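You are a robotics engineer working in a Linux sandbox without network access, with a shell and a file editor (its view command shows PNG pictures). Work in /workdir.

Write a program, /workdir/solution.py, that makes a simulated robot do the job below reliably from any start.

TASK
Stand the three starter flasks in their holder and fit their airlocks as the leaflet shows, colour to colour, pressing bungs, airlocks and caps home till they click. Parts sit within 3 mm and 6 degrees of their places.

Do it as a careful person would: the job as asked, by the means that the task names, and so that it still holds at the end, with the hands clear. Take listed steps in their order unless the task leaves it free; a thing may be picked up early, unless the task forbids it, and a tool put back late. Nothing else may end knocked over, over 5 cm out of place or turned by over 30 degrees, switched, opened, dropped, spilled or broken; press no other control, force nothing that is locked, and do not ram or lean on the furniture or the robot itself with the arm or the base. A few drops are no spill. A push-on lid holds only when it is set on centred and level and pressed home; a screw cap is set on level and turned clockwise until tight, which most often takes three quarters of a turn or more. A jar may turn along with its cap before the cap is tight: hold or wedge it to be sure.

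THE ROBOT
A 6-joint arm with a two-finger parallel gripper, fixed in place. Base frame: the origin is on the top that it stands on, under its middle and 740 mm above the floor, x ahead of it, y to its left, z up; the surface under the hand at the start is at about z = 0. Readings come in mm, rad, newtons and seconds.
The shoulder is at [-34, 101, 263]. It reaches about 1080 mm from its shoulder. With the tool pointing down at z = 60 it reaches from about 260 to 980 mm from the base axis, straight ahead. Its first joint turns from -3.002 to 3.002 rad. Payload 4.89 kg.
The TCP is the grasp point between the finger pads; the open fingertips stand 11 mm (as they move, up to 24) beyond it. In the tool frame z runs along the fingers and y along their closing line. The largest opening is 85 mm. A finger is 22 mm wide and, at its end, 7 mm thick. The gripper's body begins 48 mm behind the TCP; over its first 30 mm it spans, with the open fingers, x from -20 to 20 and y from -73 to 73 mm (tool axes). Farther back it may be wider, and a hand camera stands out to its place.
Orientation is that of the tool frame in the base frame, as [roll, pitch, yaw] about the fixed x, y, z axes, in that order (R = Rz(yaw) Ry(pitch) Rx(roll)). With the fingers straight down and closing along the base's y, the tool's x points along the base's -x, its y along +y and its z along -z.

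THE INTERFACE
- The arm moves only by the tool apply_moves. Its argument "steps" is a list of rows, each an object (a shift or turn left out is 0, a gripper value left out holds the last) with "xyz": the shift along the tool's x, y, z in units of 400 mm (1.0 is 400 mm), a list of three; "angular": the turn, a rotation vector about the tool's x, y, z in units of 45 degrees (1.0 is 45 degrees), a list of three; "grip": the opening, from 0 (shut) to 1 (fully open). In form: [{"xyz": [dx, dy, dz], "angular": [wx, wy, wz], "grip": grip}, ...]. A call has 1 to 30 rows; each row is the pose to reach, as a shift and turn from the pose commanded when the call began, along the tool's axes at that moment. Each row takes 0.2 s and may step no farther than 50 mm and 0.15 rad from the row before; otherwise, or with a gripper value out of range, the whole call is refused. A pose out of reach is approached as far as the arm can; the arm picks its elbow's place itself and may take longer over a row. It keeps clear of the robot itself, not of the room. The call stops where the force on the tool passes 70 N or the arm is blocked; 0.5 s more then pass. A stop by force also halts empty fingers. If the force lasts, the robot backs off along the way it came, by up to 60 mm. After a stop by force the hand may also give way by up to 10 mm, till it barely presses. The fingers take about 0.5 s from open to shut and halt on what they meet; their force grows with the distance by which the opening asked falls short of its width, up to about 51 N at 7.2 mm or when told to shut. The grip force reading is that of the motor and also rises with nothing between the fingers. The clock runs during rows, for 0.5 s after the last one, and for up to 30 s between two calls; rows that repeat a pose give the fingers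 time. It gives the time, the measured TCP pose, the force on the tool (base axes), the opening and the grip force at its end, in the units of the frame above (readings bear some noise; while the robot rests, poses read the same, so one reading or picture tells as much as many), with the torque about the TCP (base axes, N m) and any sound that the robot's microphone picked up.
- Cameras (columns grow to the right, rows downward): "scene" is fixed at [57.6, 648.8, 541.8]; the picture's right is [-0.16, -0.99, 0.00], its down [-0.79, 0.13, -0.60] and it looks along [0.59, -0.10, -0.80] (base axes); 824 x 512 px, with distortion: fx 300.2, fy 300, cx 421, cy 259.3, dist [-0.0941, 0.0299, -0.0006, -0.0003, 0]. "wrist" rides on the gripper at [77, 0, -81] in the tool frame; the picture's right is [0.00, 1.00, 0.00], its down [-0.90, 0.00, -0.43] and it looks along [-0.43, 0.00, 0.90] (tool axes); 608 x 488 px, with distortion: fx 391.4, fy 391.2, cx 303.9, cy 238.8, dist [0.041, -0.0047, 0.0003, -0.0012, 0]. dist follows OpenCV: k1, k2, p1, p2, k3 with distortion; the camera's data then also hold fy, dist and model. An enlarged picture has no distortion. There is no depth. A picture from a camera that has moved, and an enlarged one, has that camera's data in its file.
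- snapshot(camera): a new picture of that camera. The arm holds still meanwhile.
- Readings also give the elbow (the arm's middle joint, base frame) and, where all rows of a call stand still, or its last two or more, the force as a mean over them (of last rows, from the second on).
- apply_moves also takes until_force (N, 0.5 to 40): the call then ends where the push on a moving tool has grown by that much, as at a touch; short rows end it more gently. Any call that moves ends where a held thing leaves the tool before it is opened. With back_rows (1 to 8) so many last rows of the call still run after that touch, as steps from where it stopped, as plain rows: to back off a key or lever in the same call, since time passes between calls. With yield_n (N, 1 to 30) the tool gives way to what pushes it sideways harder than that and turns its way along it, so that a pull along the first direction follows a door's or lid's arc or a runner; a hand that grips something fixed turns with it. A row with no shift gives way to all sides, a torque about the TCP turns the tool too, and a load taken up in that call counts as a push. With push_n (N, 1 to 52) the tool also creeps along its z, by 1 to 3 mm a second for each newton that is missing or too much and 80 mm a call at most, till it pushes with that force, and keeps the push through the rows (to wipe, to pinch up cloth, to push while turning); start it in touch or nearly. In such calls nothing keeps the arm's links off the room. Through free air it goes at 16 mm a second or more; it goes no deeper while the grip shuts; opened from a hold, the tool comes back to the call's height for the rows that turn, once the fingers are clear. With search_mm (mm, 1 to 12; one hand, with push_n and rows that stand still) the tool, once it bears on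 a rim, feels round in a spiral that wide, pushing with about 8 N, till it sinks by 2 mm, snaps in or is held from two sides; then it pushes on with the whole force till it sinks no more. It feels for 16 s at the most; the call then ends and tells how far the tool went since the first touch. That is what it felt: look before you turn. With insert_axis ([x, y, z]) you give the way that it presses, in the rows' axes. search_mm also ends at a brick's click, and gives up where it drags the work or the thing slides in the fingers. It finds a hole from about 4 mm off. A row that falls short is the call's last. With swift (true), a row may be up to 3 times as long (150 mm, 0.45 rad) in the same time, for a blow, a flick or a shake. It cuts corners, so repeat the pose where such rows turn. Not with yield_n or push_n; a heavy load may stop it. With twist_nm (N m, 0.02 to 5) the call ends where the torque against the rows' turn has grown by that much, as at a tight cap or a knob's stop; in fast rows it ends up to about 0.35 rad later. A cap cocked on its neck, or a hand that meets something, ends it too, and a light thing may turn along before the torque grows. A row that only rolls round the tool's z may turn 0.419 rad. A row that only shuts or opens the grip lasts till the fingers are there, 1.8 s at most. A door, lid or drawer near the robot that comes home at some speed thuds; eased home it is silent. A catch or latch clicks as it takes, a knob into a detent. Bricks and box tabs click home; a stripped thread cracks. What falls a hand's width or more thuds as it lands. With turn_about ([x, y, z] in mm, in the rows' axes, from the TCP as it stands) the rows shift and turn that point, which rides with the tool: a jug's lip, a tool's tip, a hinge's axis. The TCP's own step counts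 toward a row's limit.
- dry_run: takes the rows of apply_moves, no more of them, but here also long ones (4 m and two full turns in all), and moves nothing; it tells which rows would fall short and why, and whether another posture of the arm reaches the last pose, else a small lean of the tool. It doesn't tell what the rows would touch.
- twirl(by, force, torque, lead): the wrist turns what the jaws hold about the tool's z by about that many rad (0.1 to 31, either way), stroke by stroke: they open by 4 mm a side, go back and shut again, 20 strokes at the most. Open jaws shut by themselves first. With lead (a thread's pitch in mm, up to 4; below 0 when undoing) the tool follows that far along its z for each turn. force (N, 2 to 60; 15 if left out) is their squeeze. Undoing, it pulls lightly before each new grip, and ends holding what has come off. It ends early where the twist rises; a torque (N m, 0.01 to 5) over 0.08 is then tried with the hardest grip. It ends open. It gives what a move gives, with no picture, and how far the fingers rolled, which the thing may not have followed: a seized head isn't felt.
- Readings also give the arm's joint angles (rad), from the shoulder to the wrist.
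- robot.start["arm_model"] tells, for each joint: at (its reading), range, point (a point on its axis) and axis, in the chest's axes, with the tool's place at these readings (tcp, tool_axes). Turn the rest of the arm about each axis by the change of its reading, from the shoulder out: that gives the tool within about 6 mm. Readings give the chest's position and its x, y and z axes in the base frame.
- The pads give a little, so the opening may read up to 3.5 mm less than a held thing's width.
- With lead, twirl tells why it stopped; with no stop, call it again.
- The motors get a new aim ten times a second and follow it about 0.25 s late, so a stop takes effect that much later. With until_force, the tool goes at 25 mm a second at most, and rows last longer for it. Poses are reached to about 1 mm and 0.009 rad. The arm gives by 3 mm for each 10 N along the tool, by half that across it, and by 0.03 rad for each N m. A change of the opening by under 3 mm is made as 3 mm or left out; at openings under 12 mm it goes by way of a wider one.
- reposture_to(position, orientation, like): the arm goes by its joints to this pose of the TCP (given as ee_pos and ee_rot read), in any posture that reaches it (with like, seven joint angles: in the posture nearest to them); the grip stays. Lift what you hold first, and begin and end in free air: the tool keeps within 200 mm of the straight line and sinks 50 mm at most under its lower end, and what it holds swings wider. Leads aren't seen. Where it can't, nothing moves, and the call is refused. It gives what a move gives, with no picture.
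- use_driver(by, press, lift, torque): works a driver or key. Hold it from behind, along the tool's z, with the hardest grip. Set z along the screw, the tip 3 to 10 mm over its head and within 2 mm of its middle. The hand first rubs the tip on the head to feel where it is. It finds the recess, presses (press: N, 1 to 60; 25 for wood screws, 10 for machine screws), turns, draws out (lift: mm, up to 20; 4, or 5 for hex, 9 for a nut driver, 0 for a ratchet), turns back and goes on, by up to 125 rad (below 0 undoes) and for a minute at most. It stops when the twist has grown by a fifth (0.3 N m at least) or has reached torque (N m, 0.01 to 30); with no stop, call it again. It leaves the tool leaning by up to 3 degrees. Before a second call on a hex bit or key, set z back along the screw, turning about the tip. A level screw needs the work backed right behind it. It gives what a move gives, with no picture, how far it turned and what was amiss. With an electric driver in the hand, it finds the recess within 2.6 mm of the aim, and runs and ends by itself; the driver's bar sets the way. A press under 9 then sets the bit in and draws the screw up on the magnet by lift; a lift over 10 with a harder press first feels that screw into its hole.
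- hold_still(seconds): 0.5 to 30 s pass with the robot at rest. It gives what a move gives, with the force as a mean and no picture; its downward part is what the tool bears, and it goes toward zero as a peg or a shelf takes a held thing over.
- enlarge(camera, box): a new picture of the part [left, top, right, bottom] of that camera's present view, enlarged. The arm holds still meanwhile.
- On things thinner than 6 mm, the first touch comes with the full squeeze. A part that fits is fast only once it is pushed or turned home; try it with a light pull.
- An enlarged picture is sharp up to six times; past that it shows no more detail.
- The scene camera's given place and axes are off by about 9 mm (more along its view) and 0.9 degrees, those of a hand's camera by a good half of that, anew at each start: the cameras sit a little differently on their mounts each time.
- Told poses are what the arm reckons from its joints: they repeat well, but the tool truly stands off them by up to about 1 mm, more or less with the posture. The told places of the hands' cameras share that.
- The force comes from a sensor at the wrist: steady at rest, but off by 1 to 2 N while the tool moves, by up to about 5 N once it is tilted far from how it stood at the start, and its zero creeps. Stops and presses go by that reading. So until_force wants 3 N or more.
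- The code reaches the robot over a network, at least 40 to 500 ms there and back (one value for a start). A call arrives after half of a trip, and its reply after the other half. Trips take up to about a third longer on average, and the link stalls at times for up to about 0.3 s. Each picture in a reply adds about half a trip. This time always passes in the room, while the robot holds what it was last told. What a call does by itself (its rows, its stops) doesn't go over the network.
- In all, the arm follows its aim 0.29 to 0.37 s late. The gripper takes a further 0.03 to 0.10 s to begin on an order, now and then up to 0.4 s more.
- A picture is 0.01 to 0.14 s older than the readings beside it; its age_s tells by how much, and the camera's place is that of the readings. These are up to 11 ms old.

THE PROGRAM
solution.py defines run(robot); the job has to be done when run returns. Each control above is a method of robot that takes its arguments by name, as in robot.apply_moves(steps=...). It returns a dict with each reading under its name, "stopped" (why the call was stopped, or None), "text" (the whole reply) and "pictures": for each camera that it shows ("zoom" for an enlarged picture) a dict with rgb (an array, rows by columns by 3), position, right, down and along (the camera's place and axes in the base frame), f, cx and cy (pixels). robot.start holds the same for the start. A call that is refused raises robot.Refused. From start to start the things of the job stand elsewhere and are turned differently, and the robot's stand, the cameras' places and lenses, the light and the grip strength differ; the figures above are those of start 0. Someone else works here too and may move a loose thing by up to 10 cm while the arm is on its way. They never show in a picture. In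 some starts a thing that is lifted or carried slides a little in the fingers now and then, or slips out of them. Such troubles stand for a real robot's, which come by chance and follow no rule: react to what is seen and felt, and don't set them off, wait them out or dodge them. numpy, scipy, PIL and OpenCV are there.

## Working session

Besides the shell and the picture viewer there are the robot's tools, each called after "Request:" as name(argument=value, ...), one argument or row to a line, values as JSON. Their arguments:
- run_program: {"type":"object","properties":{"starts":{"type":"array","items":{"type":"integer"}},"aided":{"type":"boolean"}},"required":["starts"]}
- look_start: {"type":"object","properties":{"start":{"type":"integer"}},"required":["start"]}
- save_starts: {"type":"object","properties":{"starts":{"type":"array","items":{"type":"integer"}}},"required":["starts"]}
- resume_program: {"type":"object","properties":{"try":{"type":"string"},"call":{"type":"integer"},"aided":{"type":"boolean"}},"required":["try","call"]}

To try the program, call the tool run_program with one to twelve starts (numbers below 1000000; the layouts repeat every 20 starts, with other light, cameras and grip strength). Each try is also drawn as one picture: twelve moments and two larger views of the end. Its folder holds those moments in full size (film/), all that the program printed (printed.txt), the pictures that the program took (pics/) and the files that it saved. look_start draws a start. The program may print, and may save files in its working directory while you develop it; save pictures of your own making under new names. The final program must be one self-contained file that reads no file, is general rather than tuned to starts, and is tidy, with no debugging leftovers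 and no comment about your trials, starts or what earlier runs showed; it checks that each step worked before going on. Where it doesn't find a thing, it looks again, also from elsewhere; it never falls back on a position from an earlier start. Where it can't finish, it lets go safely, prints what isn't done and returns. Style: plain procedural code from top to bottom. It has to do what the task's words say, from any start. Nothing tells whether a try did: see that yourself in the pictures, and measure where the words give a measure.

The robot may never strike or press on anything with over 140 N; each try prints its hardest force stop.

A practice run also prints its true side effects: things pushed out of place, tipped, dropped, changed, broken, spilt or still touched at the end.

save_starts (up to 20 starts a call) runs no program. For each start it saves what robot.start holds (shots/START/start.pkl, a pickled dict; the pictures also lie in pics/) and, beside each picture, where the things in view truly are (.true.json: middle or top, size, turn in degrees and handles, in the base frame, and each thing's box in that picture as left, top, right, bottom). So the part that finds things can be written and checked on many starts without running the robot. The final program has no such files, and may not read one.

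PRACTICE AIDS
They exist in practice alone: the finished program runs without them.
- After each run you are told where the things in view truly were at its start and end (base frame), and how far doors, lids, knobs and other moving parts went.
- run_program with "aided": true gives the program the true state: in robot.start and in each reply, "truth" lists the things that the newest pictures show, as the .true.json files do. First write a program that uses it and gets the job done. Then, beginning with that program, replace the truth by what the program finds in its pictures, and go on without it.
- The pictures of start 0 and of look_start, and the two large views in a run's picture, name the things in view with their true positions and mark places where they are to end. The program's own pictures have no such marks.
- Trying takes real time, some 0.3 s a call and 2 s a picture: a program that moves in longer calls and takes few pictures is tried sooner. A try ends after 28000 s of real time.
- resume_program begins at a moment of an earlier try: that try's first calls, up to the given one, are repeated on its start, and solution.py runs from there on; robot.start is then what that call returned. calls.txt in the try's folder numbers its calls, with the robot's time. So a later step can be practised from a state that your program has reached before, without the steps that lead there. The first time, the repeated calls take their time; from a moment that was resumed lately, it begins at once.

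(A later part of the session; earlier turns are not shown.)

```bash
cd /workdir && cat dev/p3_vision.py
```

```text
# ---------------------------------------------------------------- pictures

# How a face looks. The first four are told by their colour; "glass" may look like anything.
LOOKS = ("red", "yellow", "blue", "grey", "bare", "glass", "hidden")
GREY, BARE, GLASS, HIDDEN = range(3, 7)
TABLE_CHROMA = np.array([0.27, 0.30])


def prepare(raw, on_hand):
    """A picture without distortion, with its camera's data."""
    lens = np.array([[raw["f"], 0, raw["cx"]], [0, raw.get("fy", raw["f"]), raw["cy"]], [0, 0, 1]], float)
    size = raw["rgb"].shape[1::-1]
    u, v = cv2.initUndistortRectifyMap(lens, np.array(raw.get("dist", [0] * 5), float), None, lens, size, cv2.CV_32F)
    left, _, right = np.linalg.svd(np.array([raw["right"], raw["down"], raw["along"]], float))
    axes, place = left @ right, np.array(raw["position"], float)
    tool = axes.T @ S.camera_axes
    return {"rgb": cv2.remap(raw["rgb"].astype(np.float32), u, v, cv2.INTER_CUBIC, None, cv2.BORDER_REPLICATE),
            "outside": (u < 1) | (v < 1) | (u > size[0] - 2) | (v > size[1] - 2),
            "f": lens.diagonal()[:2], "centre": lens[:2, 2], "place": place, "axes": axes,
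            "hand": (place - tool @ S.camera_place, tool, S.width) if on_hand else None}


def chroma(pic):
    rgb = np.log(np.maximum(cv2.GaussianBlur(pic["rgb"], (0, 0), 0.7), 0) + 4)
    return rgb[..., :2] - rgb[..., 1:]


def classify(pic, cast):
    """Add, for each look, a map from 0 to 1 of where the picture shows it."""
    u, v = np.moveaxis(chroma(pic) - cast, -1, 0)
    light = cv2.GaussianBlur(pic["rgb"].max(-1), (0, 0), 0.7)
    lit = (light - 28) / 16
    margins = [np.minimum.reduce([(u - v - 0.3) / 0.2, (u - 0.35) / 0.2, lit]),
               np.minimum.reduce([(v - u - 0.3) / 0.2, (0.33 + 0.06 * v - u) / 0.08, lit]),
               np.minimum.reduce([(-u - v - 0.33) / 0.14, lit]),
               np.minimum.reduce([(0.35 - u - v) / 0.14, (0.11 + u + v) / 0.1, (0.2 - abs(u - v)) / 0.1, (light - 55) / 25])]
    pic["maps"] = np.stack([np.clip(m + 0.5, 0, 1) for m in margins], -1).astype(np.float32)
    pic["light"] = light
    return pic


def take_picture():
    """A new picture from the hand; its camera's pose also tells the tool's pose more finely than the readings."""
    pic = prepare(S.robot.snapshot(camera="wrist")["pictures"]["wrist"], True)
    set_pose(*pic["hand"][:2])
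    return classify(pic, S.cast)


def camera(pic):
    """The place of a picture's camera, and its right, down and along as rows."""
    if pic["hand"] is None:
        return pic["place"], pic["axes"]
    return pic["place"] + S.mount[:3] @ pic["axes"], turn(S.mount[3:]).T @ pic["axes"]


def pixels(pic, seen):
    """Where points that are given in the camera's axes show in the picture."""
    return pic["centre"] + pic["f"] * seen[..., :2] / np.maximum(seen[..., 2:], 8)


def project(pic, points):
    place, axes = camera(pic)
    return pixels(pic, (points - place) @ axes.T)


def at_height(pic, pixel, z):
    """The point at height z that shows at a pixel."""
    place, axes = camera(pic)
    ray = np.r_[(pixel - pic["centre"]) / pic["f"], 1] @ axes
    return place + ray * (z - place[2]) / min(ray[2], -1e-3)


def sample(image, points, outside=0):
    points = points.astype(np.float32)
    return cv2.remap(image, points[..., 0], points[..., 1], cv2.INTER_LINEAR, None, cv2.BORDER_CONSTANT, outside)


def corners(low, high):
    return np.array([(x, y, z) for x in (low[0], high[0]) for y in (low[1], high[1]) for z in (low[2], high[2])], float)


def faces_of(thing):
    """The convex pieces of a thing as (points in its own axes, look)."""
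    key = thing["kind"], thing["colour"]
    if key not in S.faces:
        if thing["kind"] == "holder":
            faces = [(circle(29.4, POCKET_FLOOR + 0.2, 48) + (pocket_x(c), 0, 0), c) for c in COLOURS]
            faces += [(corners((-36, -67, HOLDER_TOP), (36, -49, HOLDER_TOP)) + (pocket_x(c), 0, 0), c) for c in COLOURS]
            faces += [(corners((164, -17, 0), (188, 17, 8)) * (side, 1, 1), "glass") for side in (-1, 1)]
        elif thing["kind"] == "stand":
            faces = [(corners(STAND_SIZE * (-0.5, -0.5, 0), STAND_SIZE * (0.5, 0.5, 1)), "bare")]
        elif thing["kind"] == "leaflet":
            sheet = corners((-LEAFLET_WIDTH / 2, 0, 0), (LEAFLET_WIDTH / 2, 0, LEAFLET_LENGTH))
            faces = [(sheet @ turn([-LEAFLET_LEAN, 0, 0]).T, "grey")]
        else:
            faces = [(np.vstack([circle(r0, h0, 40), circle(r1, h1, 40)]), thing["colour"] if look == "colour" else look)
                     for h0, r0, h1, r1, look in CONES[thing["kind"]]]
        S.faces[key] = [(points, LOOKS.index(look)) for points, look in faces]
    return S.faces[key]


def fill(image, outline, value):
    cv2.fillConvexPoly(image, np.round(np.clip(outline, -2e4, 2e4) * 16).astype(np.int32), value, cv2.LINE_8, 4)


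def hull_order(points):
    return cv2.convexHull(points.astype(np.float32), returnPoints=False)[:, 0]


def hand_mask(pic):
    """Where a picture shows nothing, or the robot's own fingers."""
    mask = pic["outside"].astype(np.uint8)
    if pic["hand"] is not None:
        p, R, width = pic["hand"]
        y, z, slack = width / 2, fingertip(width), S.mount_slack
        pad = np.vstack([corners((-11 - slack, y - slack, z - 39), (11 + slack, y + 7 + slack, z + slack / 2)),
                         corners((-8 - slack, y, z - 39), (8 + slack, y + 14 + slack, z - 10))])
        link = np.vstack([corners((-12 - slack, y + 4, z - 42), (12 + slack, y + 15 + slack, z - 34)),
                          corners((-15 - slack, y + 10, z - 58), (15 + slack, y + 30 + slack, z - 46)),
                          corners((-19 - slack, y / 2 + 4, -56), (19 + slack, y / 2 + 20, -50))])
        for piece in (pad, link):
            for side in (-1, 1):
                outline = project(pic, p + (piece * (1, side, 1)) @ R.T)
                fill(mask, outline[hull_order(outline)], 1)
    return mask > 0


def outlines(pic, things):
    """The things' faces in a picture, farthest first, as (thing, look, outline in pixels, outline in space)."""
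    place, axes = camera(pic)
    size = np.array(pic["outside"].shape[::-1])
    found = []
    for thing in things:
        squash = min(S.width / 39, 1) if thing is S.held and thing["kind"] == "bung" else 1
        for points, look in faces_of(thing):
            points = to_world(thing, points * (1, squash, 1))
            seen = (points - place) @ axes.T
            flat = pixels(pic, seen)
            if seen[:, 2].max() > 20 and np.all(flat.max(0) > 0) and np.all(flat.min(0) < size):
                order = hull_order(flat)
                depth = np.linalg.norm(points.mean(0) - place) + 1e4 * (thing["kind"] not in CONES)
                found.append((depth, thing, look, flat[order], points[order]))
    return [face[1:] for face in sorted(found, key=lambda face: -face[0])]


def draw(pic, things):
    """The picture as it is expected: the number of the face at each pixel, the faces, and each number's look."""
    faces = outlines(pic, things)
    numbers = np.zeros(pic["outside"].shape, np.uint8)
    for number, (_, _, outline, _) in enumerate(faces, 1):
        fill(numbers, outline, number)
    numbers[hand_mask(pic)] = len(faces) + 1
    return numbers, faces, np.array([BARE] + [face[1] for face in faces] + [HIDDEN])


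# ---------------------------------------------------------------- measuring by edges

def find_edges(pic, drawing, things, reach):
    """Points on the things' expected edges, the edges' normals, and how far out along these they really show."""
    numbers, faces, looks = drawing
    ours = np.array([False] + [any(face[0] is thing for thing in things) for face in faces] + [False])

    def number_at(points):
        return cv2.remap(numbers, points[None].astype(np.float32), None, cv2.INTER_NEAREST, None,
                         cv2.BORDER_CONSTANT, len(faces) + 1)[0]

    found = []
    for number in np.flatnonzero(ours):
        _, look, outline, points = faces[number - 1]
        sides = np.roll(outline, -1, 0) - outline
        ends = np.cumsum(np.linalg.norm(sides, axis=1))
        if ends[-1] < 8:
            continue
        steps = np.arange(0.5, ends[-1], max(2.5, ends[-1] / 150))
        side = np.searchsorted(ends, steps)
        share = (ends[side] - steps) / np.linalg.norm(sides[side], axis=1)
        points = share[:, None] * points[side] + (1 - share[:, None]) * np.roll(points, -1, 0)[side]
        flat, normal = project(pic, points), unit(sides[side] @ [[0, -1], [1, 0]])
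        beyond = number_at(flat + 2.2 * normal)
        keep = number_at(flat - 0.8 * normal) == number
        keep &= (looks[beyond] != look) | ((look == GREY) & ~ours[beyond])
        keep &= (look < BARE) | (ours[beyond] & (looks[beyond] < BARE))
        for distance in (2.2, 3 + reach, -3 - reach):
            keep &= looks[number_at(flat + distance * normal)] != HIDDEN
        found.append((points[keep], normal[keep], np.full(keep.sum(), look), looks[beyond][keep]))
    if sum(len(face[0]) for face in found) < 6:
        return np.zeros((0, 3)), np.zeros((0, 2)), np.zeros(0)
    points, normal, inner, outer = (np.concatenate(column) for column in zip(*found))

    sign = (inner[:, None] == np.arange(4)).astype(float) - (outer[:, None] == np.arange(4))
    return locate_edges(pic, pic["maps"], sign, (inner == GREY) & (outer >= GREY), points, normal, reach)


def finger_edges(pic, reach):
    """The same for the far sides and the ends of the finger pads."""
    p, R, width = pic["hand"]
    y, z = width / 2, fingertip(width)
    points, normals = [], []
    for side in (-1, 1):
        middle = project(pic, p + R @ (0, side * y, z - 15))
        for a, b in (((-11, side * y, z - 30), (-11, side * y, z - 7)), ((-5, side * y, z), (5, side * y, z))):
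            points.append(p + np.linspace(a, b, 10) @ R.T)
            first, last = project(pic, points[-1][[0, -1]])
            normal = unit((last - first) @ [[0, -1], [1, 0]])
            normals += [normal * np.sign(normal @ (first - middle))] * 10
    dark = np.clip(3 - 4 * pic["light"] / np.median(pic["light"]), 0, 1)
    return locate_edges(pic, dark, np.ones((40, 1)), np.zeros(40, bool), np.vstack(points), np.array(normals), reach)


def locate_edges(pic, maps, sign, pale, points, normal, reach):
    """Search along each normal for the step down in a signed sum of maps; at pale points any contrast counts too."""
    flat = project(pic, points)
    along = np.arange(-reach - 3, reach + 3.1, 0.5)

    def steps_in(image):
        profile = sample(image, flat[:, None] + along[:, None] * normal[:, None])
        total = np.cumsum(profile.reshape(len(flat), len(along), -1), 1)
        return (2 * total[:, 6:-6] - total[:, :-12] - total[:, 12:]) / 6

    step = np.sum(steps_in(maps) * sign[:, None], -1)
    contrast = np.linalg.norm(steps_in(pic["rgb"]), axis=-1) / (sample(pic["light"], flat[None]).T + 20)
    step[pale] = 0.2 * step[pale] + 0.9 * (contrast / (contrast + 0.12))[pale]
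    best = np.argmax(step * (1 - 0.3 * (along[6:-6] / reach) ** 2), 1)
    offset = along[6:-6][best] + 0.25

    # The edge lies where the colour is half way between those on its two sides.
    rgb = sample(pic["rgb"], flat[:, None] + (offset[:, None] + np.arange(-3, 3.1, 0.5))[..., None] * normal[:, None])
    inside, outside = rgb[:, :3].mean(1, keepdims=True), rgb[:, -3:].mean(1, keepdims=True)
    mix = np.sum((rgb - outside) * (inside - outside), -1) / (np.sum((inside - outside) ** 2, -1) + 1)
    fine = 0.5 * np.clip(mix[:, 2:-2], -0.2, 1.2).sum(1) - 2.25
    keep = step[np.arange(len(best)), best] > 0.35
    return points[keep], normal[keep], (offset + np.clip(fine, -1.5, 1.5))[keep]


def freedom(things, pivot, frame, shifts, turns):
    """Things that move as one: by about these shifts along a frame's axes, and these turns about them at a pivot."""
    return {"things": things, "pivot": np.array(pivot, float), "frame": frame,
            "spread": np.r_[np.broadcast_to(shifts, 3), np.broadcast_to(turns, 3)] + 1e-6}


def adjust(pics, groups, reaches=(10, 5, 3, 2), calibrate=False):
    """Move the groups, and the camera on its mount if asked, till their edges fit; gives each one's fitting points."""
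    spread = np.concatenate([group["spread"] for group in groups] + [calibrate * np.repeat([5, 0.012], 3) + 1e-6])
    moved = np.r_[np.zeros(6 * len(groups)), calibrate * S.mount]
    others = [thing for thing in known_things() if not any(thing is t for g in groups for t in g["things"])]
    fitting = np.zeros(len(groups), int)
    for reach in reaches:
        rows, offsets, weights, owners = [], [], [], []
        for pic in pics:
            place, axes = camera(pic)
            drawing = draw(pic, others + [thing for group in groups for thing in group["things"]])
            edges = [find_edges(pic, drawing, group["things"], reach) for group in groups]
            for i, (points, normal, offset) in enumerate(edges + ([finger_edges(pic, 2 * reach)] if calibrate else [])):
                seen = (points - place) @ axes.T
                normal = normal * pic["f"] / seen[:, 2:]
                slope = np.c_[normal, -np.sum(normal * seen[:, :2], 1) / seen[:, 2]]
                row = np.zeros((len(points), len(spread)))
                if i < len(groups):
                    lever, frame = points - groups[i]["pivot"], groups[i]["frame"]
                    row[:, 6 * i:6 * i + 6] = np.c_[slope @ axes @ frame, np.cross(lever, slope @ axes) @ frame]
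                row[:, -6:] = -np.c_[slope, np.cross(seen, slope)]
                rows.append(row * spread)
                offsets.append(offset)
                weights.append(np.full(len(points), 4 / (1 + len(points) / 40)))
                owners.append(np.full(len(points), i))
        rows, offsets, weights, owners = (np.concatenate(column) for column in (rows, offsets, weights, owners))
        misfit = 0 * offsets
        for tolerance in np.geomspace(reach, max(0.7, reach / 5), 6):
            weighted = rows.T * weights / (1 + (misfit / tolerance) ** 2) ** 2
            step = np.linalg.solve(weighted @ rows + np.eye(len(spread)), weighted @ offsets - moved / spread)
            misfit = offsets - rows @ step
        step *= spread
        moved += step
        for i, group in enumerate(groups):
            shift, twist = group["frame"] @ step[6 * i:6 * i + 3], turn(group["frame"] @ step[6 * i + 3:6 * i + 6])
            for thing in group["things"]:
                thing["o"] = group["pivot"] + shift + twist @ (thing["o"] - group["pivot"])
                thing["R"] = twist @ thing["R"]
            group["pivot"] = group["pivot"] + shift
            fitting[i] = np.sum(abs(misfit[owners == i]) < 1.2)
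        if calibrate:
            S.mount = moved[-6:].copy()
    return fitting


# ---------------------------------------------------------------- finding things

def top_view(pics, images, grid):
    """The mean of the pictures' images at the points of a grid in space; 0 where none of them sees."""
    total, count = 0, 0
    for pic, image in zip(pics, images):
        flat = project(pic, grid)
        seen = 1 - sample(hand_mask(pic).astype(np.float32), flat, 1)[..., None]
        total, count = total + seen * sample(image, flat).reshape(*grid.shape[:2], -1), count + seen
    return (total / np.maximum(count, 1)).astype(np.float32)


def best_match(view, grid, pattern, radius, yaws):
    """The place and turn at which a pattern fits all layers of a top view best, and how well."""
    cell = np.linalg.norm(grid[1, 0] - grid[0, 0])
    x, y = np.mgrid[-int(radius / cell):int(radius / cell) + 1, -int(radius / cell):int(radius / cell) + 1] * cell
    best = (-np.inf,)
    for yaw in yaws:
        weights = pattern(x * np.cos(yaw) + y * np.sin(yaw), y * np.cos(yaw) - x * np.sin(yaw))
        fits = [cv2.filter2D(view[..., i], -1, w.astype(np.float32), borderType=cv2.BORDER_CONSTANT)
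                for i, w in enumerate(weights)]
        fit = np.prod(np.maximum(fits, 0.02), 0) ** (1 / len(fits))
        if fit.max() > best[0]:
            best = fit.max(), grid[np.unravel_index(fit.argmax(), fit.shape)] * (1, 1, 0), yaw
    return best


def share(region):
    return region / max(region.sum(), 1)


def holder_pattern(x, y):
    weights = []
    for colour in COLOURS:
        radius, along = np.hypot(x - pocket_x(colour), y), abs(x - pocket_x(colour))
        label = (along < 36) & (abs(y + 58) < 9)
        around = ((radius > 35) & (radius < 44)) | ((along < 50) & (abs(y + 79) < 6)) | ((abs(along - 50) < 7) & (abs(y + 58) < 9))
        weights.append((share(radius < 29) + share(label) - 2 * share(around)) / 2)
    return weights


def grid_of(low, high, z, cell):
    x, y = np.mgrid[low[0]:high[0]:cell, low[1]:high[1]:cell]
    return np.stack([x, y, 0 * x + z], -1)


def find_holder(pics, low=(-500, -1100), high=(1150, 1100), cell=6.0):
    grid = grid_of(low, high, 13, cell)
    tints = [np.clip(chroma(pic) @ [[1, -1.6, -0.9], [-1, 1, -0.9]] + (0, 0.1, 0), 0, 1) for pic in pics]
    view = top_view(pics, [tint.astype(np.float32) for tint in tints], grid)
    fit, place, yaw = best_match(view, grid, holder_pattern, 180, np.radians(np.arange(0, 360, 3)))
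    return fit, new_thing("holder", None, place, turn(yaw * UP))


def stand_pattern(x, y):
    holes = [np.hypot(x - place, y) for place in (-66, 0, 66)]
    body, around = (abs(x) < 90) & (abs(y) < 26), (abs(x) < 105) & (abs(y) < 41)
    return [share((r > 8) & (r < 14)) - share(r < 4.5) for r in holes] + [2 * share(body) - 2 * share(around & ~body)]


def leaflet_pattern(x, y):
    sheet = (abs(x) < LEAFLET_WIDTH / 2) & (y > 0) & (y < 45)
    before = (abs(x) < LEAFLET_WIDTH / 2) & (y < 0) & (y > -25)
    beside = (abs(abs(x) - LEAFLET_WIDTH / 2 - 20) < 20) & (y > 0) & (y < 45)
    return [share(sheet) - 0.7 * share(before) - 0.3 * share(beside)]


def find_fixtures(pics):
    """Find the leaflet and the airlock stand, which the hand has to keep clear of."""
    wood = [np.clip(np.log((pic["light"] + 1) / cv2.blur(pic["light"] + 1, (99, 99))), -0.7, 0.3)
            * (1 - pic["maps"].max(-1)) for pic in pics]
    searches = [("leaflet", 3, 5.0, [pic["maps"][..., GREY] for pic in pics], leaflet_pattern, 260, range(-30, 31, 2)),
                ("stand", STAND_SIZE[2], 2.5, [np.dstack([light] * 4) for light in wood], stand_pattern, 115, range(-90, 90, 3))]
    S.fixtures = []
    for kind, z, cell, images, pattern, radius, turns in searches:
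        grid = to_world(S.holder, grid_of(*WORK_AREA, z, cell))
        fit, place, angle = best_match(top_view(pics, images, grid), grid, pattern, radius, np.radians(turns))
        if fit > 0.2:
            S.fixtures.append(new_thing(kind, None, place, turn((yaw_of(S.holder) + angle) * UP)))
            if kind == "leaflet":
                adjust(pics, [on_table(S.fixtures[-1])], (14, 8, 4))


def on_table(thing, shift=12):
    return freedom([thing], thing["o"], np.eye(3), (shift, shift, 0), (0, 0, 0.1 * (thing["kind"] not in CONES)))


def at_rest(thing):
    """The ways in which a loose part may stand off its present pose."""
    axis = axis_of(thing)
    if abs(axis[2]) > 0.95 and (thing["kind"] == "airlock" or thing["kind"] == "flask" and thing["o"][2] > 3):
        return freedom([thing], middle_of(thing), np.eye(3), (12, 12, 3), (0.08, 0.08, 0))
    if abs(axis[2]) > 0.95:
        return on_table(thing)
    along = unit(axis * (1, 1, 0))
    tipped = thing["kind"] == "airlock" and not thing.get("flat")
    return freedom([thing], middle_of(thing), np.stack([along, np.cross(UP, along), UP], 1),
                   (12, 12, 6 * tipped), (0, 0.25 * tipped, 0.25))


def backdrop(pic, thing):
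    """For each look: where a picture speaks for or against a thing, where else it shows the look, and what is open."""
    numbers, faces, looks = draw(pic, [other for other in known_things() if other is not thing])
    covering = np.array([False] + [face[0]["kind"] in CONES for face in faces] + [True])[numbers]
    layers = {}
    for look in {look for _, look in faces_of(thing) if look < BARE}:
        taken = cv2.dilate((covering | (looks[numbers] == look) | (looks[numbers] == GLASS)).astype(np.uint8),
                           np.ones((3, 3))) > 0
        shown = pic["maps"][..., look]
        lettering = cv2.dilate(pic["maps"][..., GREY], np.ones((2, 2))) if thing["kind"] == "flask" else 0
        against = np.where(covering, 0, np.maximum(1 - shown - lettering, 0))
        against = against * (0.55 if thing["kind"] == "bell" else 1)  # its shaded side takes on the table's colour
        layers[look] = np.dstack([np.where(taken, 0, shown), against]).astype(np.float32)
    return layers


def match(pic, layers, thing, search):
    """How like a thing the picture is at the best shift within a search range, how much of it shows, and that shift."""
    faces = outlines(pic, [thing])
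    if not faces:
        return 0, 0, np.zeros(2)
    every = np.vstack([face[2] for face in faces])
    low, high = np.floor(every.min(0)) - 10, np.ceil(every.max(0)) + 10
    if max(high - low) > 700:
        return 0, 0, np.zeros(2)
    expected = np.full((high - low).astype(int)[::-1], BARE, np.uint8)
    for _, look, outline, _ in faces:
        fill(expected, outline - low, look)
    move = np.array([[1, 0, search - low[0]], [0, 1, search - low[1]]], float)
    fits, amounts = [], []
    for look, layer in layers.items():
        region = (expected == look).astype(np.uint8)
        rim = (cv2.dilate(region, np.ones((9, 9))) > cv2.dilate(region, np.ones((3, 3)))) & (expected != GLASS)
        patch = cv2.warpAffine(layer, move, tuple((high - low).astype(int) + 2 * search), flags=cv2.INTER_NEAREST)
        pro, contra, stray = (cv2.matchTemplate(patch[..., i], share(part).astype(np.float32), cv2.TM_CCORR)
                              for i, part in ((0, region), (1, region), (0, rim)))
        amounts.append(pro + contra)
        fits.append((pro - contra) / np.maximum(pro + contra, 0.4) - stray)
    fit = np.mean(fits, 0)
    at = np.unravel_index(fit.argmax(), fit.shape)
    return fit[at], np.mean(amounts, 0)[at], np.array(at[::-1]) - search


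def hole_mismatch(pic, thing):
    """1 where a bung's top shows no hole or a cap's top shows one, else 0."""
    top = length_of(thing)
    if thing["kind"] not in ("bung", "cap") or angle_between(camera(pic)[0] - thing["o"], axis_of(thing)) > 0.9:
        return 0
    inner, outer = (sample(pic["light"], project(pic, to_world(thing, circle(r, top - 1, 12)))[None]) for r in (2.5, 12))
    return float((np.percentile(inner, 30) < 0.72 * np.median(outer)) != (thing["kind"] == "bung"))


def tell_ends(pic, part):
    """A bell or a cap looks much the same either way round, but its hollow end is unevenly dark inside the rim."""
    toward = unit(camera(pic)[0] - middle_of(part)) @ axis_of(part)
    if part["kind"] in ("bell", "cap") and abs(toward) > 0.6:
        radii = OUTLINE[part["kind"]][1][0] - np.arange(0, 10.1, 0.5)
        rings = project(pic, to_world(part, [circle(r, length_of(part) * (toward > 0), 24) for r in radii]))
        light, hidden = sample(pic["light"], rings) + 1, sample(hand_mask(pic).astype(np.float32), rings, 1)
        darkest, lightest = np.percentile(light[8:], (10, 90))
        evenness = max(np.median(light[7:16].min(0) / light[:7].max(0)), darkest / lightest + 0.06)
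        if hidden.mean() < 0.1 and (evenness < 0.86 if toward > 0 else evenness > 0.89):
            part.update(turned_round(part))


def likeness(pics, thing, backdrops=None):
    """How like a thing at its pose the pictures are, from -1 to 1, and how many full views of it they amount to."""
    total, amount = 0, 0
    for pic, layers in zip(pics, backdrops or [backdrop(pic, thing) for pic in pics]):
        fit, shown, _ = match(pic, layers, thing, 2)
        total, amount = total + shown * (fit - 0.5 * hole_mismatch(pic, thing)), amount + shown
    return total / max(amount, 0.3), amount


def colour_shown(pic, part):
    """How much of what should be in sight of a part shows its colours, from 0 to 1; 1 if next to nothing is in sight."""
    numbers, faces, looks = draw(pic, known_things())
    own = np.array([False] + [face[0] is part and face[1] < BARE for face in faces] + [False])[numbers]
    own = cv2.erode(own.astype(np.uint8), np.ones((3, 3))) > 0
    return pic["maps"][own, looks[numbers[own]]].mean() if own.sum() > 150 else 1.0


def resting_poses(kind, place, fallen):
    """The ways in which a part may rest near a place: (its axis, the height of its lower end's middle)."""
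    grounds = [0, POCKET_FLOOR + 2, HOLDER_TOP] if distance_to(S.holder, place * (1, 1, 0)) < 25 else [0]
    lying = [(lying_axis(kind, level(yaw)), LYING[kind][1]) for yaw in np.arange(24) * np.pi / 12]
    if kind == "airlock":
        poses = lying + [(-UP, 94)] * fallen
        if any(thing["kind"] == "stand" and distance_to(thing, place) < 25 for thing in S.fixtures):
            poses.append((UP, 8))
    else:
        poses = [(UP, 0)] + (lying + [(-UP, 32)] * (kind == "bung")) * fallen
    return [(axis, z + ground) for axis, z in poses for ground in (grounds if fallen or kind in ("flask", "airlock") else [0])]


def find_part(pics, thing, near=None, fallen=False):
    """Look for a part in the pictures, everywhere or near a place; True if it was found, and then it has its pose."""
    kind = thing["kind"]
    mark = {"flask": 69, "bung": 24, "airlock": 42, "bell": 24, "cap": 8}[kind]  # the height of its coloured middle
    look = GREY if kind == "bell" else LOOKS.index(thing["colour"])
    backdrops = [backdrop(pic, thing) for pic in pics]
    guesses = []
    for pic, layers in zip(pics, backdrops):
        blobs = cv2.morphologyEx((layers[look][..., 0] > 0.5).astype(np.uint8), cv2.MORPH_OPEN, np.ones((2, 2)))
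        _, _, stats, centres = cv2.connectedComponentsWithStats(cv2.dilate(blobs, np.ones((3, 3))))
        for (_, _, width, height, area), centre in zip(stats[1:], centres[1:]):
            place = at_height(pic, centre, mark if kind == "flask" else 20)
            scale = pic["f"][0] / np.linalg.norm(place - camera(pic)[0])
            if not 120 < area / scale ** 2 < 15000 or not is_on_bench(place, fallen):
                continue
            if near is not None and np.linalg.norm((place - near)[:2]) > 190:
                continue
            found = []
            for axis, z in resting_poses(kind, place, fallen):
                guess = dict(thing, R=align(UP, axis), flat=False)
                guess["o"] = at_height(pic, centre, z + mark * axis[2]) - mark * axis
                search = int(max(width, height) / 2 + (20 if kind == "flask" else 4) * scale)
                fit, _, shift = match(pic, layers, guess, min(search, 90))
                guess["o"] = at_height(pic, centre + shift, z + mark * axis[2]) - mark * axis
                found.append((fit - 0.5 * hole_mismatch(pic, guess), guess))
            guesses += [(fit, guess) for fit, guess in sorted(found, key=lambda g: -g[0])[:3]
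                        if fit > 0.05 and is_on_bench(middle_of(guess), fallen)]
    guesses = [guess for _, guess in sorted(guesses, key=lambda g: -g[0])[:24]]
    guesses.sort(key=lambda guess: -weigh(*likeness(pics, guess, backdrops)))
    best, before = (0.25, None), dict(thing)
    for guess in guesses[:3]:
        thing.update(guess)
        adjust(pics, [at_rest(thing)], (8, 4, 2))
        best = max(best, (weigh(*likeness(pics, thing, backdrops)), dict(thing)), key=lambda b: b[0])
    thing.update(best[1] or before)
    if best[1] is not None:
        thing["state"] = "loose"
        level_out(pics, thing)
    return best[1] is not None


def weigh(fit, amount):
    return fit * amount / (amount + 0.3)


def level_out(pics, thing):
    """An airlock that all but lies flat on the table does lie flat."""
    if thing["kind"] == "airlock" and abs(axis_of(thing)[2]) < 0.1 and on_axis(thing, 64)[2] < 19.5:
        middle, axis = on_axis(thing, 64), unit(axis_of(thing) * (1, 1, 0))
        thing.update(o=np.r_[middle[:2], 17] - 64 * axis, R=align(UP, axis), flat=True)
        adjust(pics, [at_rest(thing)], (3, 2))
```

```bash
cd /workdir && cat dev/p4_plan.py && cat dev/p2_motion.py
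```

```text
# ---------------------------------------------------------------- planning

STEPS = ("flask", "bung", "airlock", "bell", "cap")
SEATS = {"flask": 0.0, "bung": 120.0, "airlock": 124.0, "bell": 158.0, "cap": 209.0}  # over the flask's bottom
# Ways to hold a part: (its width there, the lowest height that the fingertips reach, how far they reach past its axis,
# the hand's leans from that axis in degrees, a drawback).
HOLDS = {
    "flask": [(35, 113, 14, (0, 15, 30, 45), 0)],
    "bung": [(38, 22, 0, (0, 12, 24, 36), 0), (38, 22, 5, (50, 65, 80), 20)],
    "airlock": [(33.5, 52, 9, (45, 60, 75, 90), 0), (33.5, 66, 9, (45, 60, 75, 90), 8), (33.5, 38, 9, (60, 75, 90), 8),
                (33.5, 76, 0, (0, 20), 0), (33.5, 44, 9, (105, 120, 135), 20), (33.5, 58, 4, (60, 75, 90, 105, 120), 25)],
    "bell": [(21.5, 33, 0, (0,), 0), (21.5, 33, 0, (12, 24, 36), 12), (21.5, 31, 3.5, (50, 65), 30)],
    "cap": [(41, 1.5, 0, (0, 12, 24, 36), 0), (41, 1.5, 5, (50, 65), 20)],
}
# Further ways, only to draw a part out of a corner or to turn it over.
MAKESHIFT_HOLDS = {
    "flask": [(35, 113, 7, (45, 53, 60), 10), (35, 101, 9, (75, 90, 105, 120), 30), (59, 60, 9, (75, 90, 105), 70)],
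    "bung": [(29, 6, 5, (90, 105, 120, 135), 30)],
    "airlock": [(33.5, 82, 9, (60, 75, 90, 105), 45), (33.5, 82, 4, (60, 75, 90, 105), 55), (8.5, 2, 5, (75, 90, 105), 60)],
    "bell": [(21.5, 22, 3.5, (50, 65), 10), (21.5, 12, 5, (75, 90, 105, 120, 135), 30)],
    "cap": [(41, -15, 7, (120, 135), 30)],
}
# The flasks are a tight fit. In the middle pocket one comes to rest leaning: (shift, turn) in the holder's axes.
POCKET_FIT = {"red": ((-0.4, -0.3, 0), (0, 0, 0)), "yellow": ((-1.8, -1.7, 2.8), (-0.058, 0.061, 0)),
              "blue": ((0, 0, 0), (0, 0, 0))}
STAND_OFF, HOVER = 70.0, 46.0


def part_named(kind, colour):
    return next(part for part in S.parts if (part["kind"], part["colour"]) == (kind, colour))


def column(colour):
    return [thing for thing in known_things() if thing["colour"] == colour and thing["state"] == "fitted"]


def seat_of(part):
    """The part as it is to end: in or on its flask once that stands, and else where that flask is to stand."""
    base = part_named("flask", part["colour"])
    if base["state"] != "fitted":
        shift, twist = POCKET_FIT[part["colour"]]
        base = {"o": to_world(S.holder, np.add(shift, (pocket_x(part["colour"]), 0, POCKET_FLOOR))),
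                "R": S.holder["R"] @ turn(twist)}
    return dict(part, o=on_axis(base, SEATS[part["kind"]]), R=base["R"], state="fitted", drawback=0)


def release_pose(grasp, goal):
    """Where a part is let go. The fingers don't fit into an airlock, so a bell is let go from the rim's height:
    plumb over its seat, and a little uphill of that where the airlock leans."""
    if goal["kind"] == "bell" and goal["state"] == "fitted":
        rim = SEATS["airlock"] + CONES["airlock"][-1][2] - SEATS["bell"]
        return dict(goal, o=goal["o"] + (rim + 2 - grasp["lowest"]) * unit(UP - 0.3 * axis_of(goal)))
    return goal


def grasps_for(part, holds):
    """The part's pose in the tool's axes, for each way to hold it."""
    grasps = []
    for hold in holds:
        width, lowest, past, leans, drawback = hold
        for lean in np.radians(np.union1d(leans, np.negative(leans))):
            R = turn([0, np.pi + lean, 0])
            x = 6 * np.sign(lean) * (past < 7)
            height = lowest + past * abs(np.cos(lean)) + (11 - abs(x)) * abs(np.sin(lean))
            grip = np.array([x, 0, fingertip(width) - past])
            cost = drawback + (0 if part["kind"] == "airlock" else 15 * abs(lean))
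            grasps.append(dict(part, o=grip - height * R[:, 2], R=R, lowest=lowest, height=height, width=width, cost=cost,
                               firm=hold in HOLDS[part["kind"]]))
    return sorted(grasps, key=lambda grasp: grasp["cost"])


def end_grasps(part):
    """The same for taking a short part that lies on its side by its two ends."""
    length = length_of(part)
    return [dict(part, o=np.array([x, side * length / 2, fingertip(length) - 7]), R=turn([side * np.pi / 2, 0, 0]),
                 lowest=0, height=length / 2, width=length, cost=70, firm=False)
            for x in (0, -6, 6) for side in (-1, 1) if length < 60 and abs(axis_of(part)[2]) < 0.5]


def hand_pose(pose, grasp, spins=0.0):
    """The tool's pose that brings a grasped part to a pose, turned about its own axis by each of the spins."""
    R = pose["R"] @ turn(np.multiply.outer(spins, UP)) @ grasp["R"].T
    return pose["o"] - R @ grasp["o"], R


def crowding(p, R, opening, held, touching, least):
    """For rows of tool poses: a cost that grows near things and near the joints' limits; infinite if too near."""
    q = joints_for(p, R)
    cost, valid = np.full(len(q), np.inf), in_range(q)
    if valid.any():
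        q = q[valid]
        fingers, rest = clearance(q, opening, held, touching)
        cramp = np.maximum(0.25 - np.minimum(q - JOINT_LOW, JOINT_HIGH - q), 0).sum(1)
        cost[valid] = (np.interp(fingers - least, (-2, 0, 6), (70, 18, 0), left=np.inf)
                       + np.interp(rest, (3, 7, 28), (70, 21, 0), left=np.inf)
                       + np.interp(elbow_room(q), (0, 14), (40, 0), left=np.inf) + 60 * cramp)
    return cost


def way_up(pose):
    """The way in which a part is lifted from a pose: along its axis or plumb, and out from under the robot's plate."""
    out = axis_of(pose) if pose["state"] == "fitted" or is_upright(pose) else UP
    gap = (middle_of(pose) - np.clip(middle_of(pose), *PLATE)) * (1, 1, 0)
    return unit(out + unit(gap)) if pose["state"] == "loose" and 0 < np.linalg.norm(gap) < 42 else out


def plan_reach(part, pose, grasp):
    """The best way for the hand to be at a part's pose: free to come or go empty, and free to go or come loaded."""
    fitted = pose["state"] == "fitted"
    touching = [part] + (column(part["colour"]) if fitted else [])
    supports = touching + [S.holder] + S.fixtures
    out, width, spins = way_up(pose), grasp["width"], np.arange(48) * np.pi / 24
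    p, R = hand_pose(pose, grasp, spins)
    cost = 8 * angle_between(R[..., 2], -UP) + crowding(p, R, width, None, touching, 2)
    if fitted and part["kind"] == "flask":  # it will be turned either way in its pocket
        cost = np.max([np.roll(cost, k) for k in range(-2, 3)], 0)
    for height in (HOVER, HOVER / 2, 8):
        live = np.isfinite(cost)
        if not live.any():
            return None
        cost[live] += crowding(p[live] + height * out, R[live], width, grasp, supports, -2) / 3
    live = np.isfinite(cost)
    p, R, spins, cost = p[live], R[live], spins[live], cost[live]
    best = None
    for spare, rise, drawback in ((18, 0, 0), (18, 1, 4), (9, 0, 14), (9, 1, 18), (5.5, 0, 45)):
        if len(p) and (best is None or best["cost"] > cost.min() + drawback):
            away = STAND_OFF * unit(rise * UP - R[..., 2])
            total = cost + drawback + np.max([crowding(p + share * away, R, width + spare, None, touching, 2)
                                              for share in (0, 0.15, 0.35, 0.6, 1)], 0)
            detours = np.linalg.norm((joints_for(p, R) - joints_for(S.aim_p, S.aim_R)) * JOINT_LEVER, axis=1)
            i = np.argmin(total + detours / 250)
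            if total[i] < (np.inf if best is None else best["cost"]):
                best = {"cost": total[i], "spin": spins[i], "away": away[i], "out": out, "opening": width + spare}
    return best


def plan_move(part, goals, least=np.inf):
    """The best (grasp, way to pick the part up, goal) for taking it to one of the goals, or None if none costs less."""
    best = None
    makeshift = goals[0]["state"] == "loose" and (part["kind"] in ("flask", "airlock") or not is_upright(part))
    holds = HOLDS[part["kind"]] + MAKESHIFT_HOLDS[part["kind"]] * makeshift
    for grasp in grasps_for(part, holds) + end_grasps(part) * makeshift:
        pick = plan_reach(part, part, grasp) if grasp["cost"] < least else None
        for goal in goals:
            cost = np.inf if pick is None else grasp["cost"] + pick["cost"] + goal["drawback"]
            place = plan_reach(part, release_pose(grasp, goal), grasp) if cost < least else None
            if place is not None and cost + place["cost"] < least:
                best, least = (grasp, pick, goal), cost + place["cost"]
    return best


def free_spots(part):
    """Poses on the bare table at which a part is easy to take and out of the way."""
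    grid = to_world(S.holder, grid_of((-400, -240), (400, 300), 0, 20.0)).reshape(-1, 3)
    others = [thing for thing in known_things() if thing is not part] + [seat_of(f) for f in S.parts if f["kind"] == "flask"]
    room = np.min([distance_to(thing, grid + z * UP) for thing in others for z in (10, 100)], 0)
    reach = np.linalg.norm(grid[:, :2], axis=1)
    cost = (4 * np.maximum(110 - room, 0) + 2 * np.maximum(abs(reach - 560) - 120, 0)
            + 0.1 * np.linalg.norm(grid - part["o"], axis=1))
    kind, standing, lying = part["kind"], [], []
    for _ in range(3):
        place = grid[cost.argmin()]
        cost[np.linalg.norm(grid - place, axis=1) < 90] = np.inf
        standing.append(dict(part, o=place, R=np.eye(3), state="loose", drawback=0))
        lying.append(dict(part, o=place + LYING[kind][1] * UP + length_of(part) / 2 * unit(place), state="loose", flat=True,
                          R=align(UP, lying_axis(kind, -unit(place))), drawback=0 if kind == "airlock" else 60 + 60 * part["moves"]))
    return lying if kind == "airlock" else standing + lying * (not is_upright(part))


def is_in_the_way(part):
    """Whether a loose part lies where a flask is to stand, or would be hard to take once the flasks stand there."""
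    points = to_world(part, skin(part))
    flasks = [other for other in S.parts if other["kind"] == "flask" and other["state"] != "fitted" and other is not part]
    if not flasks or distance_to(S.holder, points).min() > 45:
        return False
    if any(distance_to(seat_of(flask), points).min() < 8 for flask in flasks):
        return True
    earlier = [other for other in S.parts if STEPS.index(other["kind"]) < STEPS.index(part["kind"])]
    present = [dict(other) for other in earlier]
    for other in earlier:
        other.update(seat_of(other))
    plan = plan_move(part, [seat_of(part)])
    for other, state in zip(earlier, present):
        other.update(state)
    return bool(earlier) and (plan is None or plan[0]["cost"] + plan[1]["cost"] > 45)


# ---------------------------------------------------------------- moving

ROW_MM, ROW_RAD = 47.0, 0.14
JOINT_LEVER = np.array([800.0, 700.0, 520.0, 330.0, 330.0, 260.0])
TRAVEL_MARGIN = 18.0


def set_pose(p, R):
    S.p, S.R = p, R
    if S.held is not None:
        S.held["o"], S.held["R"] = p + R @ S.grasp["o"], R @ S.grasp["R"]


def note(reply):
    """Keep a reply's readings."""
    S.reply = reply
    set_pose(np.array(reply["ee_pos"], float), Rotation.from_euler("xyz", reply["ee_rot"]).as_matrix())
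    S.force = np.array(reply["wrist_force"], float)
    S.width, S.joints = reply["grip_width"], np.delete(reply["joint angles"], 2)
    S.clicked = S.clicked or any(sound in str(reply.get("heard")) for sound in ("snap", "click"))


def send(poses, **options):
    """Take the tool through the poses; False if it was stopped or fell short."""
    for first in range(0, len(poses), 30):
        batch = poses[first:first + 30]
        rows = [{"xyz": (S.aim_R.T @ (p - S.aim_p) / 400).tolist(),
                 "angular": (turn_vector(S.aim_R.T @ R) / (np.pi / 4)).tolist(),
                 "grip": S.opening / 85} for p, R in batch]
        try:
            note(S.robot.apply_moves(steps=rows, **options))
        except S.robot.Refused as refusal:
            raise Trouble(f"a move was refused ({refusal})")
        S.aim_p, S.aim_R = batch[-1]
        if S.reply["stopped"] or "out of reach" in S.reply["text"]:
            S.aim_p, S.aim_R = S.p, S.R
            return False
    return True


def straight(p0, R0, p1, R1, step):
    """Poses along a straight line, without its first."""
    twist = turn_vector(R1 @ R0.T)
    count = int(max(1, np.ceil(np.linalg.norm(p1 - p0) / step), np.ceil(np.linalg.norm(twist) / ROW_RAD)))
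    return [(p0 + s * (p1 - p0), turn(s * twist) @ R0) for s in np.arange(1, count + 1) / count]


def slide(p, R=None, step=25.0, **options):
    """Take the tool's aim straight to a pose."""
    return send(straight(S.aim_p, S.aim_R, p, S.aim_R if R is None else R, step), **options)


def steer(p, R, **options):
    """Take the tool itself straight to a pose, allowing for how far it now stands off its aim."""
    return slide(p + S.aim_p - S.p, R @ S.R.T @ S.aim_R, **options)


def set_opening(opening):
    S.opening = float(np.clip(opening, 0, 85))
    send([(S.aim_p, S.aim_R)])


def carries_flask():
    return S.held is not None and S.held["kind"] == "flask" and is_upright(S.grasp["origin"])


def travel_slack(q):
    """For rows of joint angles, by how much the needs of free travel are exceeded: to keep clear of things, to pass
    over the loose ones wherever they may have been moved, to keep a held flask upright and the elbow off the wall."""
    fingers, rest = clearance(q, max(S.width, S.opening), S.grasp)
    _, p, R = arm_axes(q)
    points = hand_balls(S.width)[:, :3] if S.held is None else to_world(S.grasp, skin(S.grasp))
    flasks_about = S.held is None and any(part["kind"] == "flask" and part["state"] != "fitted" for part in S.parts)
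    height = p[:, 2] + (R[:, 2] @ points.T).min(1) - (145 if flasks_about else 50)
    upright = 0 * height
    if carries_flask():
        upright = 200 * (0.2 - angle_between(R @ axis_of(S.grasp), UP))
    return np.stack([np.minimum(fingers, rest + 4) - TRAVEL_MARGIN, height, upright, elbow_room(q)], 1)


def way_stations(ends, spread, count):
    """Postures to travel by: above and inside both ends and upright along the wall, or else scattered between them."""
    if count:
        share = S.random.uniform(-0.1, 1.1, (count, 1))
        q = ends[0] + share * (ends[1] - ends[0]) + spread * S.random.normal(size=(count, 6))
        _, p, R = arm_axes(np.clip(q, JOINT_LOW, JOINT_HIGH))
        p[:, 2] = S.random.uniform(min(arm_axes(ends)[1][:, 2]), 480, count)
        if carries_flask():
            R = np.array([align(r @ axis_of(S.grasp), UP) @ r for r in R])
    else:
        _, p, R = arm_axes(ends)
        moves = [(up, inward) for up in (0, 35, 80, 140, 220) for inward in (0, 110, 240) if up or inward]
        p = np.vstack([p + up * UP - inward * unit((p - SHOULDER) * (1, 1, 0)) for up, inward in moves])
        upright = ends + ends[:, 1:2] * (0, -1, 1, 0, 0, 0)
        upright[:, 0] = yaw_of(S.holder)
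        _, along_wall, axes = arm_axes(upright)
        p, R = np.vstack([p, along_wall]), np.vstack([R] * len(moves) + [axes])
    q = joints_for(p, R)
    q = q[in_range(q)]
    return q[np.all(travel_slack(q) >= np.minimum(travel_slack(ends).min(0), 0), 1)] if len(q) else q


def find_route(start, goal):
    """Postures that lead clear of everything from start to goal, or None."""
    nodes = ends = np.array([start, goal])
    at_ends = travel_slack(ends) - (1, 3, 3, 1)
    checked = {}

    def is_free(a, b):
        q = np.linspace(nodes[a], nodes[b], int(np.linalg.norm((nodes[a] - nodes[b]) * JOINT_LEVER) / 20) + 3)
        from_ends = np.linalg.norm((q[:, None] - ends) * JOINT_LEVER, axis=-1)
        needed = (at_ends + from_ends[..., None] * (0.08, 0.3, 0.1, 0.01)).min(1)
        return np.all(travel_slack(q) >= np.minimum(needed, 0))

    for spread, count in ((0, 0), (0.25, 60), (0.5, 120), (0.9, 200)):
        nodes = np.vstack([nodes, way_stations(ends, spread, count)])
        cost = np.linalg.norm((nodes[:, None] - nodes) * JOINT_LEVER, axis=-1) + 60
        for (a, b), free in checked.items():
            if not free:
                cost[a, b] = cost[b, a] = 0
        for _ in range(150):
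            before = dijkstra(cost, indices=0, return_predecessors=True)[1]
            if before[1] < 0:
                break
            path = [1]
            while path[0] != 0:
                path.insert(0, before[path[0]])
            for a, b in zip(path, path[1:]):
                if (a, b) not in checked:
                    checked[a, b] = is_free(a, b)
                if not checked[a, b]:
                    cost[a, b] = cost[b, a] = 0
                    break
            else:
                return nodes[path]
    return None


def take_working_posture():
    """Swing an arm that stands in another posture, as with its wrist turned over, off the wall and bring it round there."""
    ahead, away = arm_axes(S.joints[None])[1][0] - SHOULDER, to_world(S.holder, (0, -150, 0)) - SHOULDER
    swing = np.arctan2(np.cross(ahead, away)[2], ahead[:2] @ away[:2])
    _, points, axes = arm_axes(S.joints + np.linspace(0, swing, int(abs(swing) / 0.05) + 2)[:, None] * (1, 0, 0, 0, 0, 0))
    send(list(zip(points, axes)))
    q = np.array([np.arctan2(away[1], away[0]) - 0.27, 0, np.pi / 2, np.pi / 2, np.pi / 2, 0])
    _, (p,), (R,) = arm_axes(q[None])
    try:
        note(S.robot.reposture_to(position=p.tolist(), orientation=Rotation.from_matrix(R).as_euler("xyz").tolist(),
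                                  like=np.insert(q, 2, 0).tolist()))
    except S.robot.Refused as refusal:
        raise Trouble(f"the arm could not take its working posture ({refusal})")
    S.aim_p, S.aim_R = S.p, S.R


def travel(p, R):
    """Take the tool to a pose in free air, round whatever is in the way."""
    if abs(S.joints - joints_for(S.p, S.R)).max() > 1:
        take_working_posture()
    route = find_route(joints_for(S.aim_p, S.aim_R), joints_for(p, R))
    if route is None:
        raise Trouble("no free way for the arm")
    poses = []
    for a, b in zip(route, route[1:]):
        _, points, axes = arm_axes(np.linspace(a, b, 41))
        shifts = np.linalg.norm(np.diff(points, axis=0), axis=1) / ROW_MM
        turns = np.linalg.norm(turn_vector(axes[1:] @ axes[:-1].transpose(0, 2, 1)), axis=1) / ROW_RAD
        effort = np.r_[0, np.cumsum(np.maximum(shifts, turns) + 1e-6)]
        shares = np.interp(np.linspace(0, effort[-1], int(effort[-1] * 1.02) + 2)[1:], effort, np.linspace(0, 1, 41))
        _, points, axes = arm_axes(a + shares[:, None] * (b - a))
        poses += list(zip(points, axes)) + [(points[-1], axes[-1])]
    if not send(poses[:-1]):
        raise Trouble(f"the arm was stopped on its way ({S.reply['stopped'] or 'out of reach'})")
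    if np.linalg.norm(S.p - S.aim_p) > 5 or np.linalg.norm(turn_vector(S.R @ S.aim_R.T)) > 0.03:
        S.aim_p, S.aim_R = S.p, S.R


def viewpoint(target, distance, away_from=(), along=None):
    """A tool pose that shows the target to the hand's camera: not from the given directions, and from steeply above
    or else as nearly along a line as can be."""
    tilts, bearings, rolls = np.meshgrid(np.radians([4, 14, 24, 34, 44, 54]), np.arange(12) * np.pi / 6,
                                         np.arange(12) * np.pi / 6)
    tilts, bearings, rolls = tilts.ravel(), bearings.ravel(), rolls.ravel()
    outward = np.stack([np.sin(tilts) * np.cos(bearings), np.sin(tilts) * np.sin(bearings), np.cos(tilts)], 1)
    right = unit(np.cross(outward, np.stack([np.cos(rolls), np.sin(rolls), 0 * rolls], 1)))
    R = np.stack([right, np.cross(-outward, right), -outward], -1) @ turn([-0.1, 0, 0]) @ S.camera_axes
    p = target + distance * outward - R @ S.camera_place
    q = joints_for(p, R)
    cost = np.linalg.norm((q - joints_for(S.aim_p, S.aim_R)) * JOINT_LEVER, axis=1) + 900 * tilts
    if along is not None:
        cost += 3000 * np.arccos(np.minimum(abs(outward @ along), 1))
    for direction in away_from:
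        cost += 3000 * np.maximum(0.55 - angle_between(outward, direction), 0)
    possible = in_range(q) & (elbow_room(q) > 8)
    order = [i for i in np.argsort(cost) if possible[i]]
    for i in order[:300]:
        sight = target + np.arange(70, distance, 15)[:, None] * outward[i]
        blocked = any(distance_to(thing, sight).min() < 12 < distance_to(thing, target)
                      for thing in known_things() if thing is not S.held)
        if not blocked and np.all(travel_slack(q[i:i + 1]) >= (8, 0, 0, 0)):
            return p[i], R[i]
    raise Trouble("no place to look from")
```

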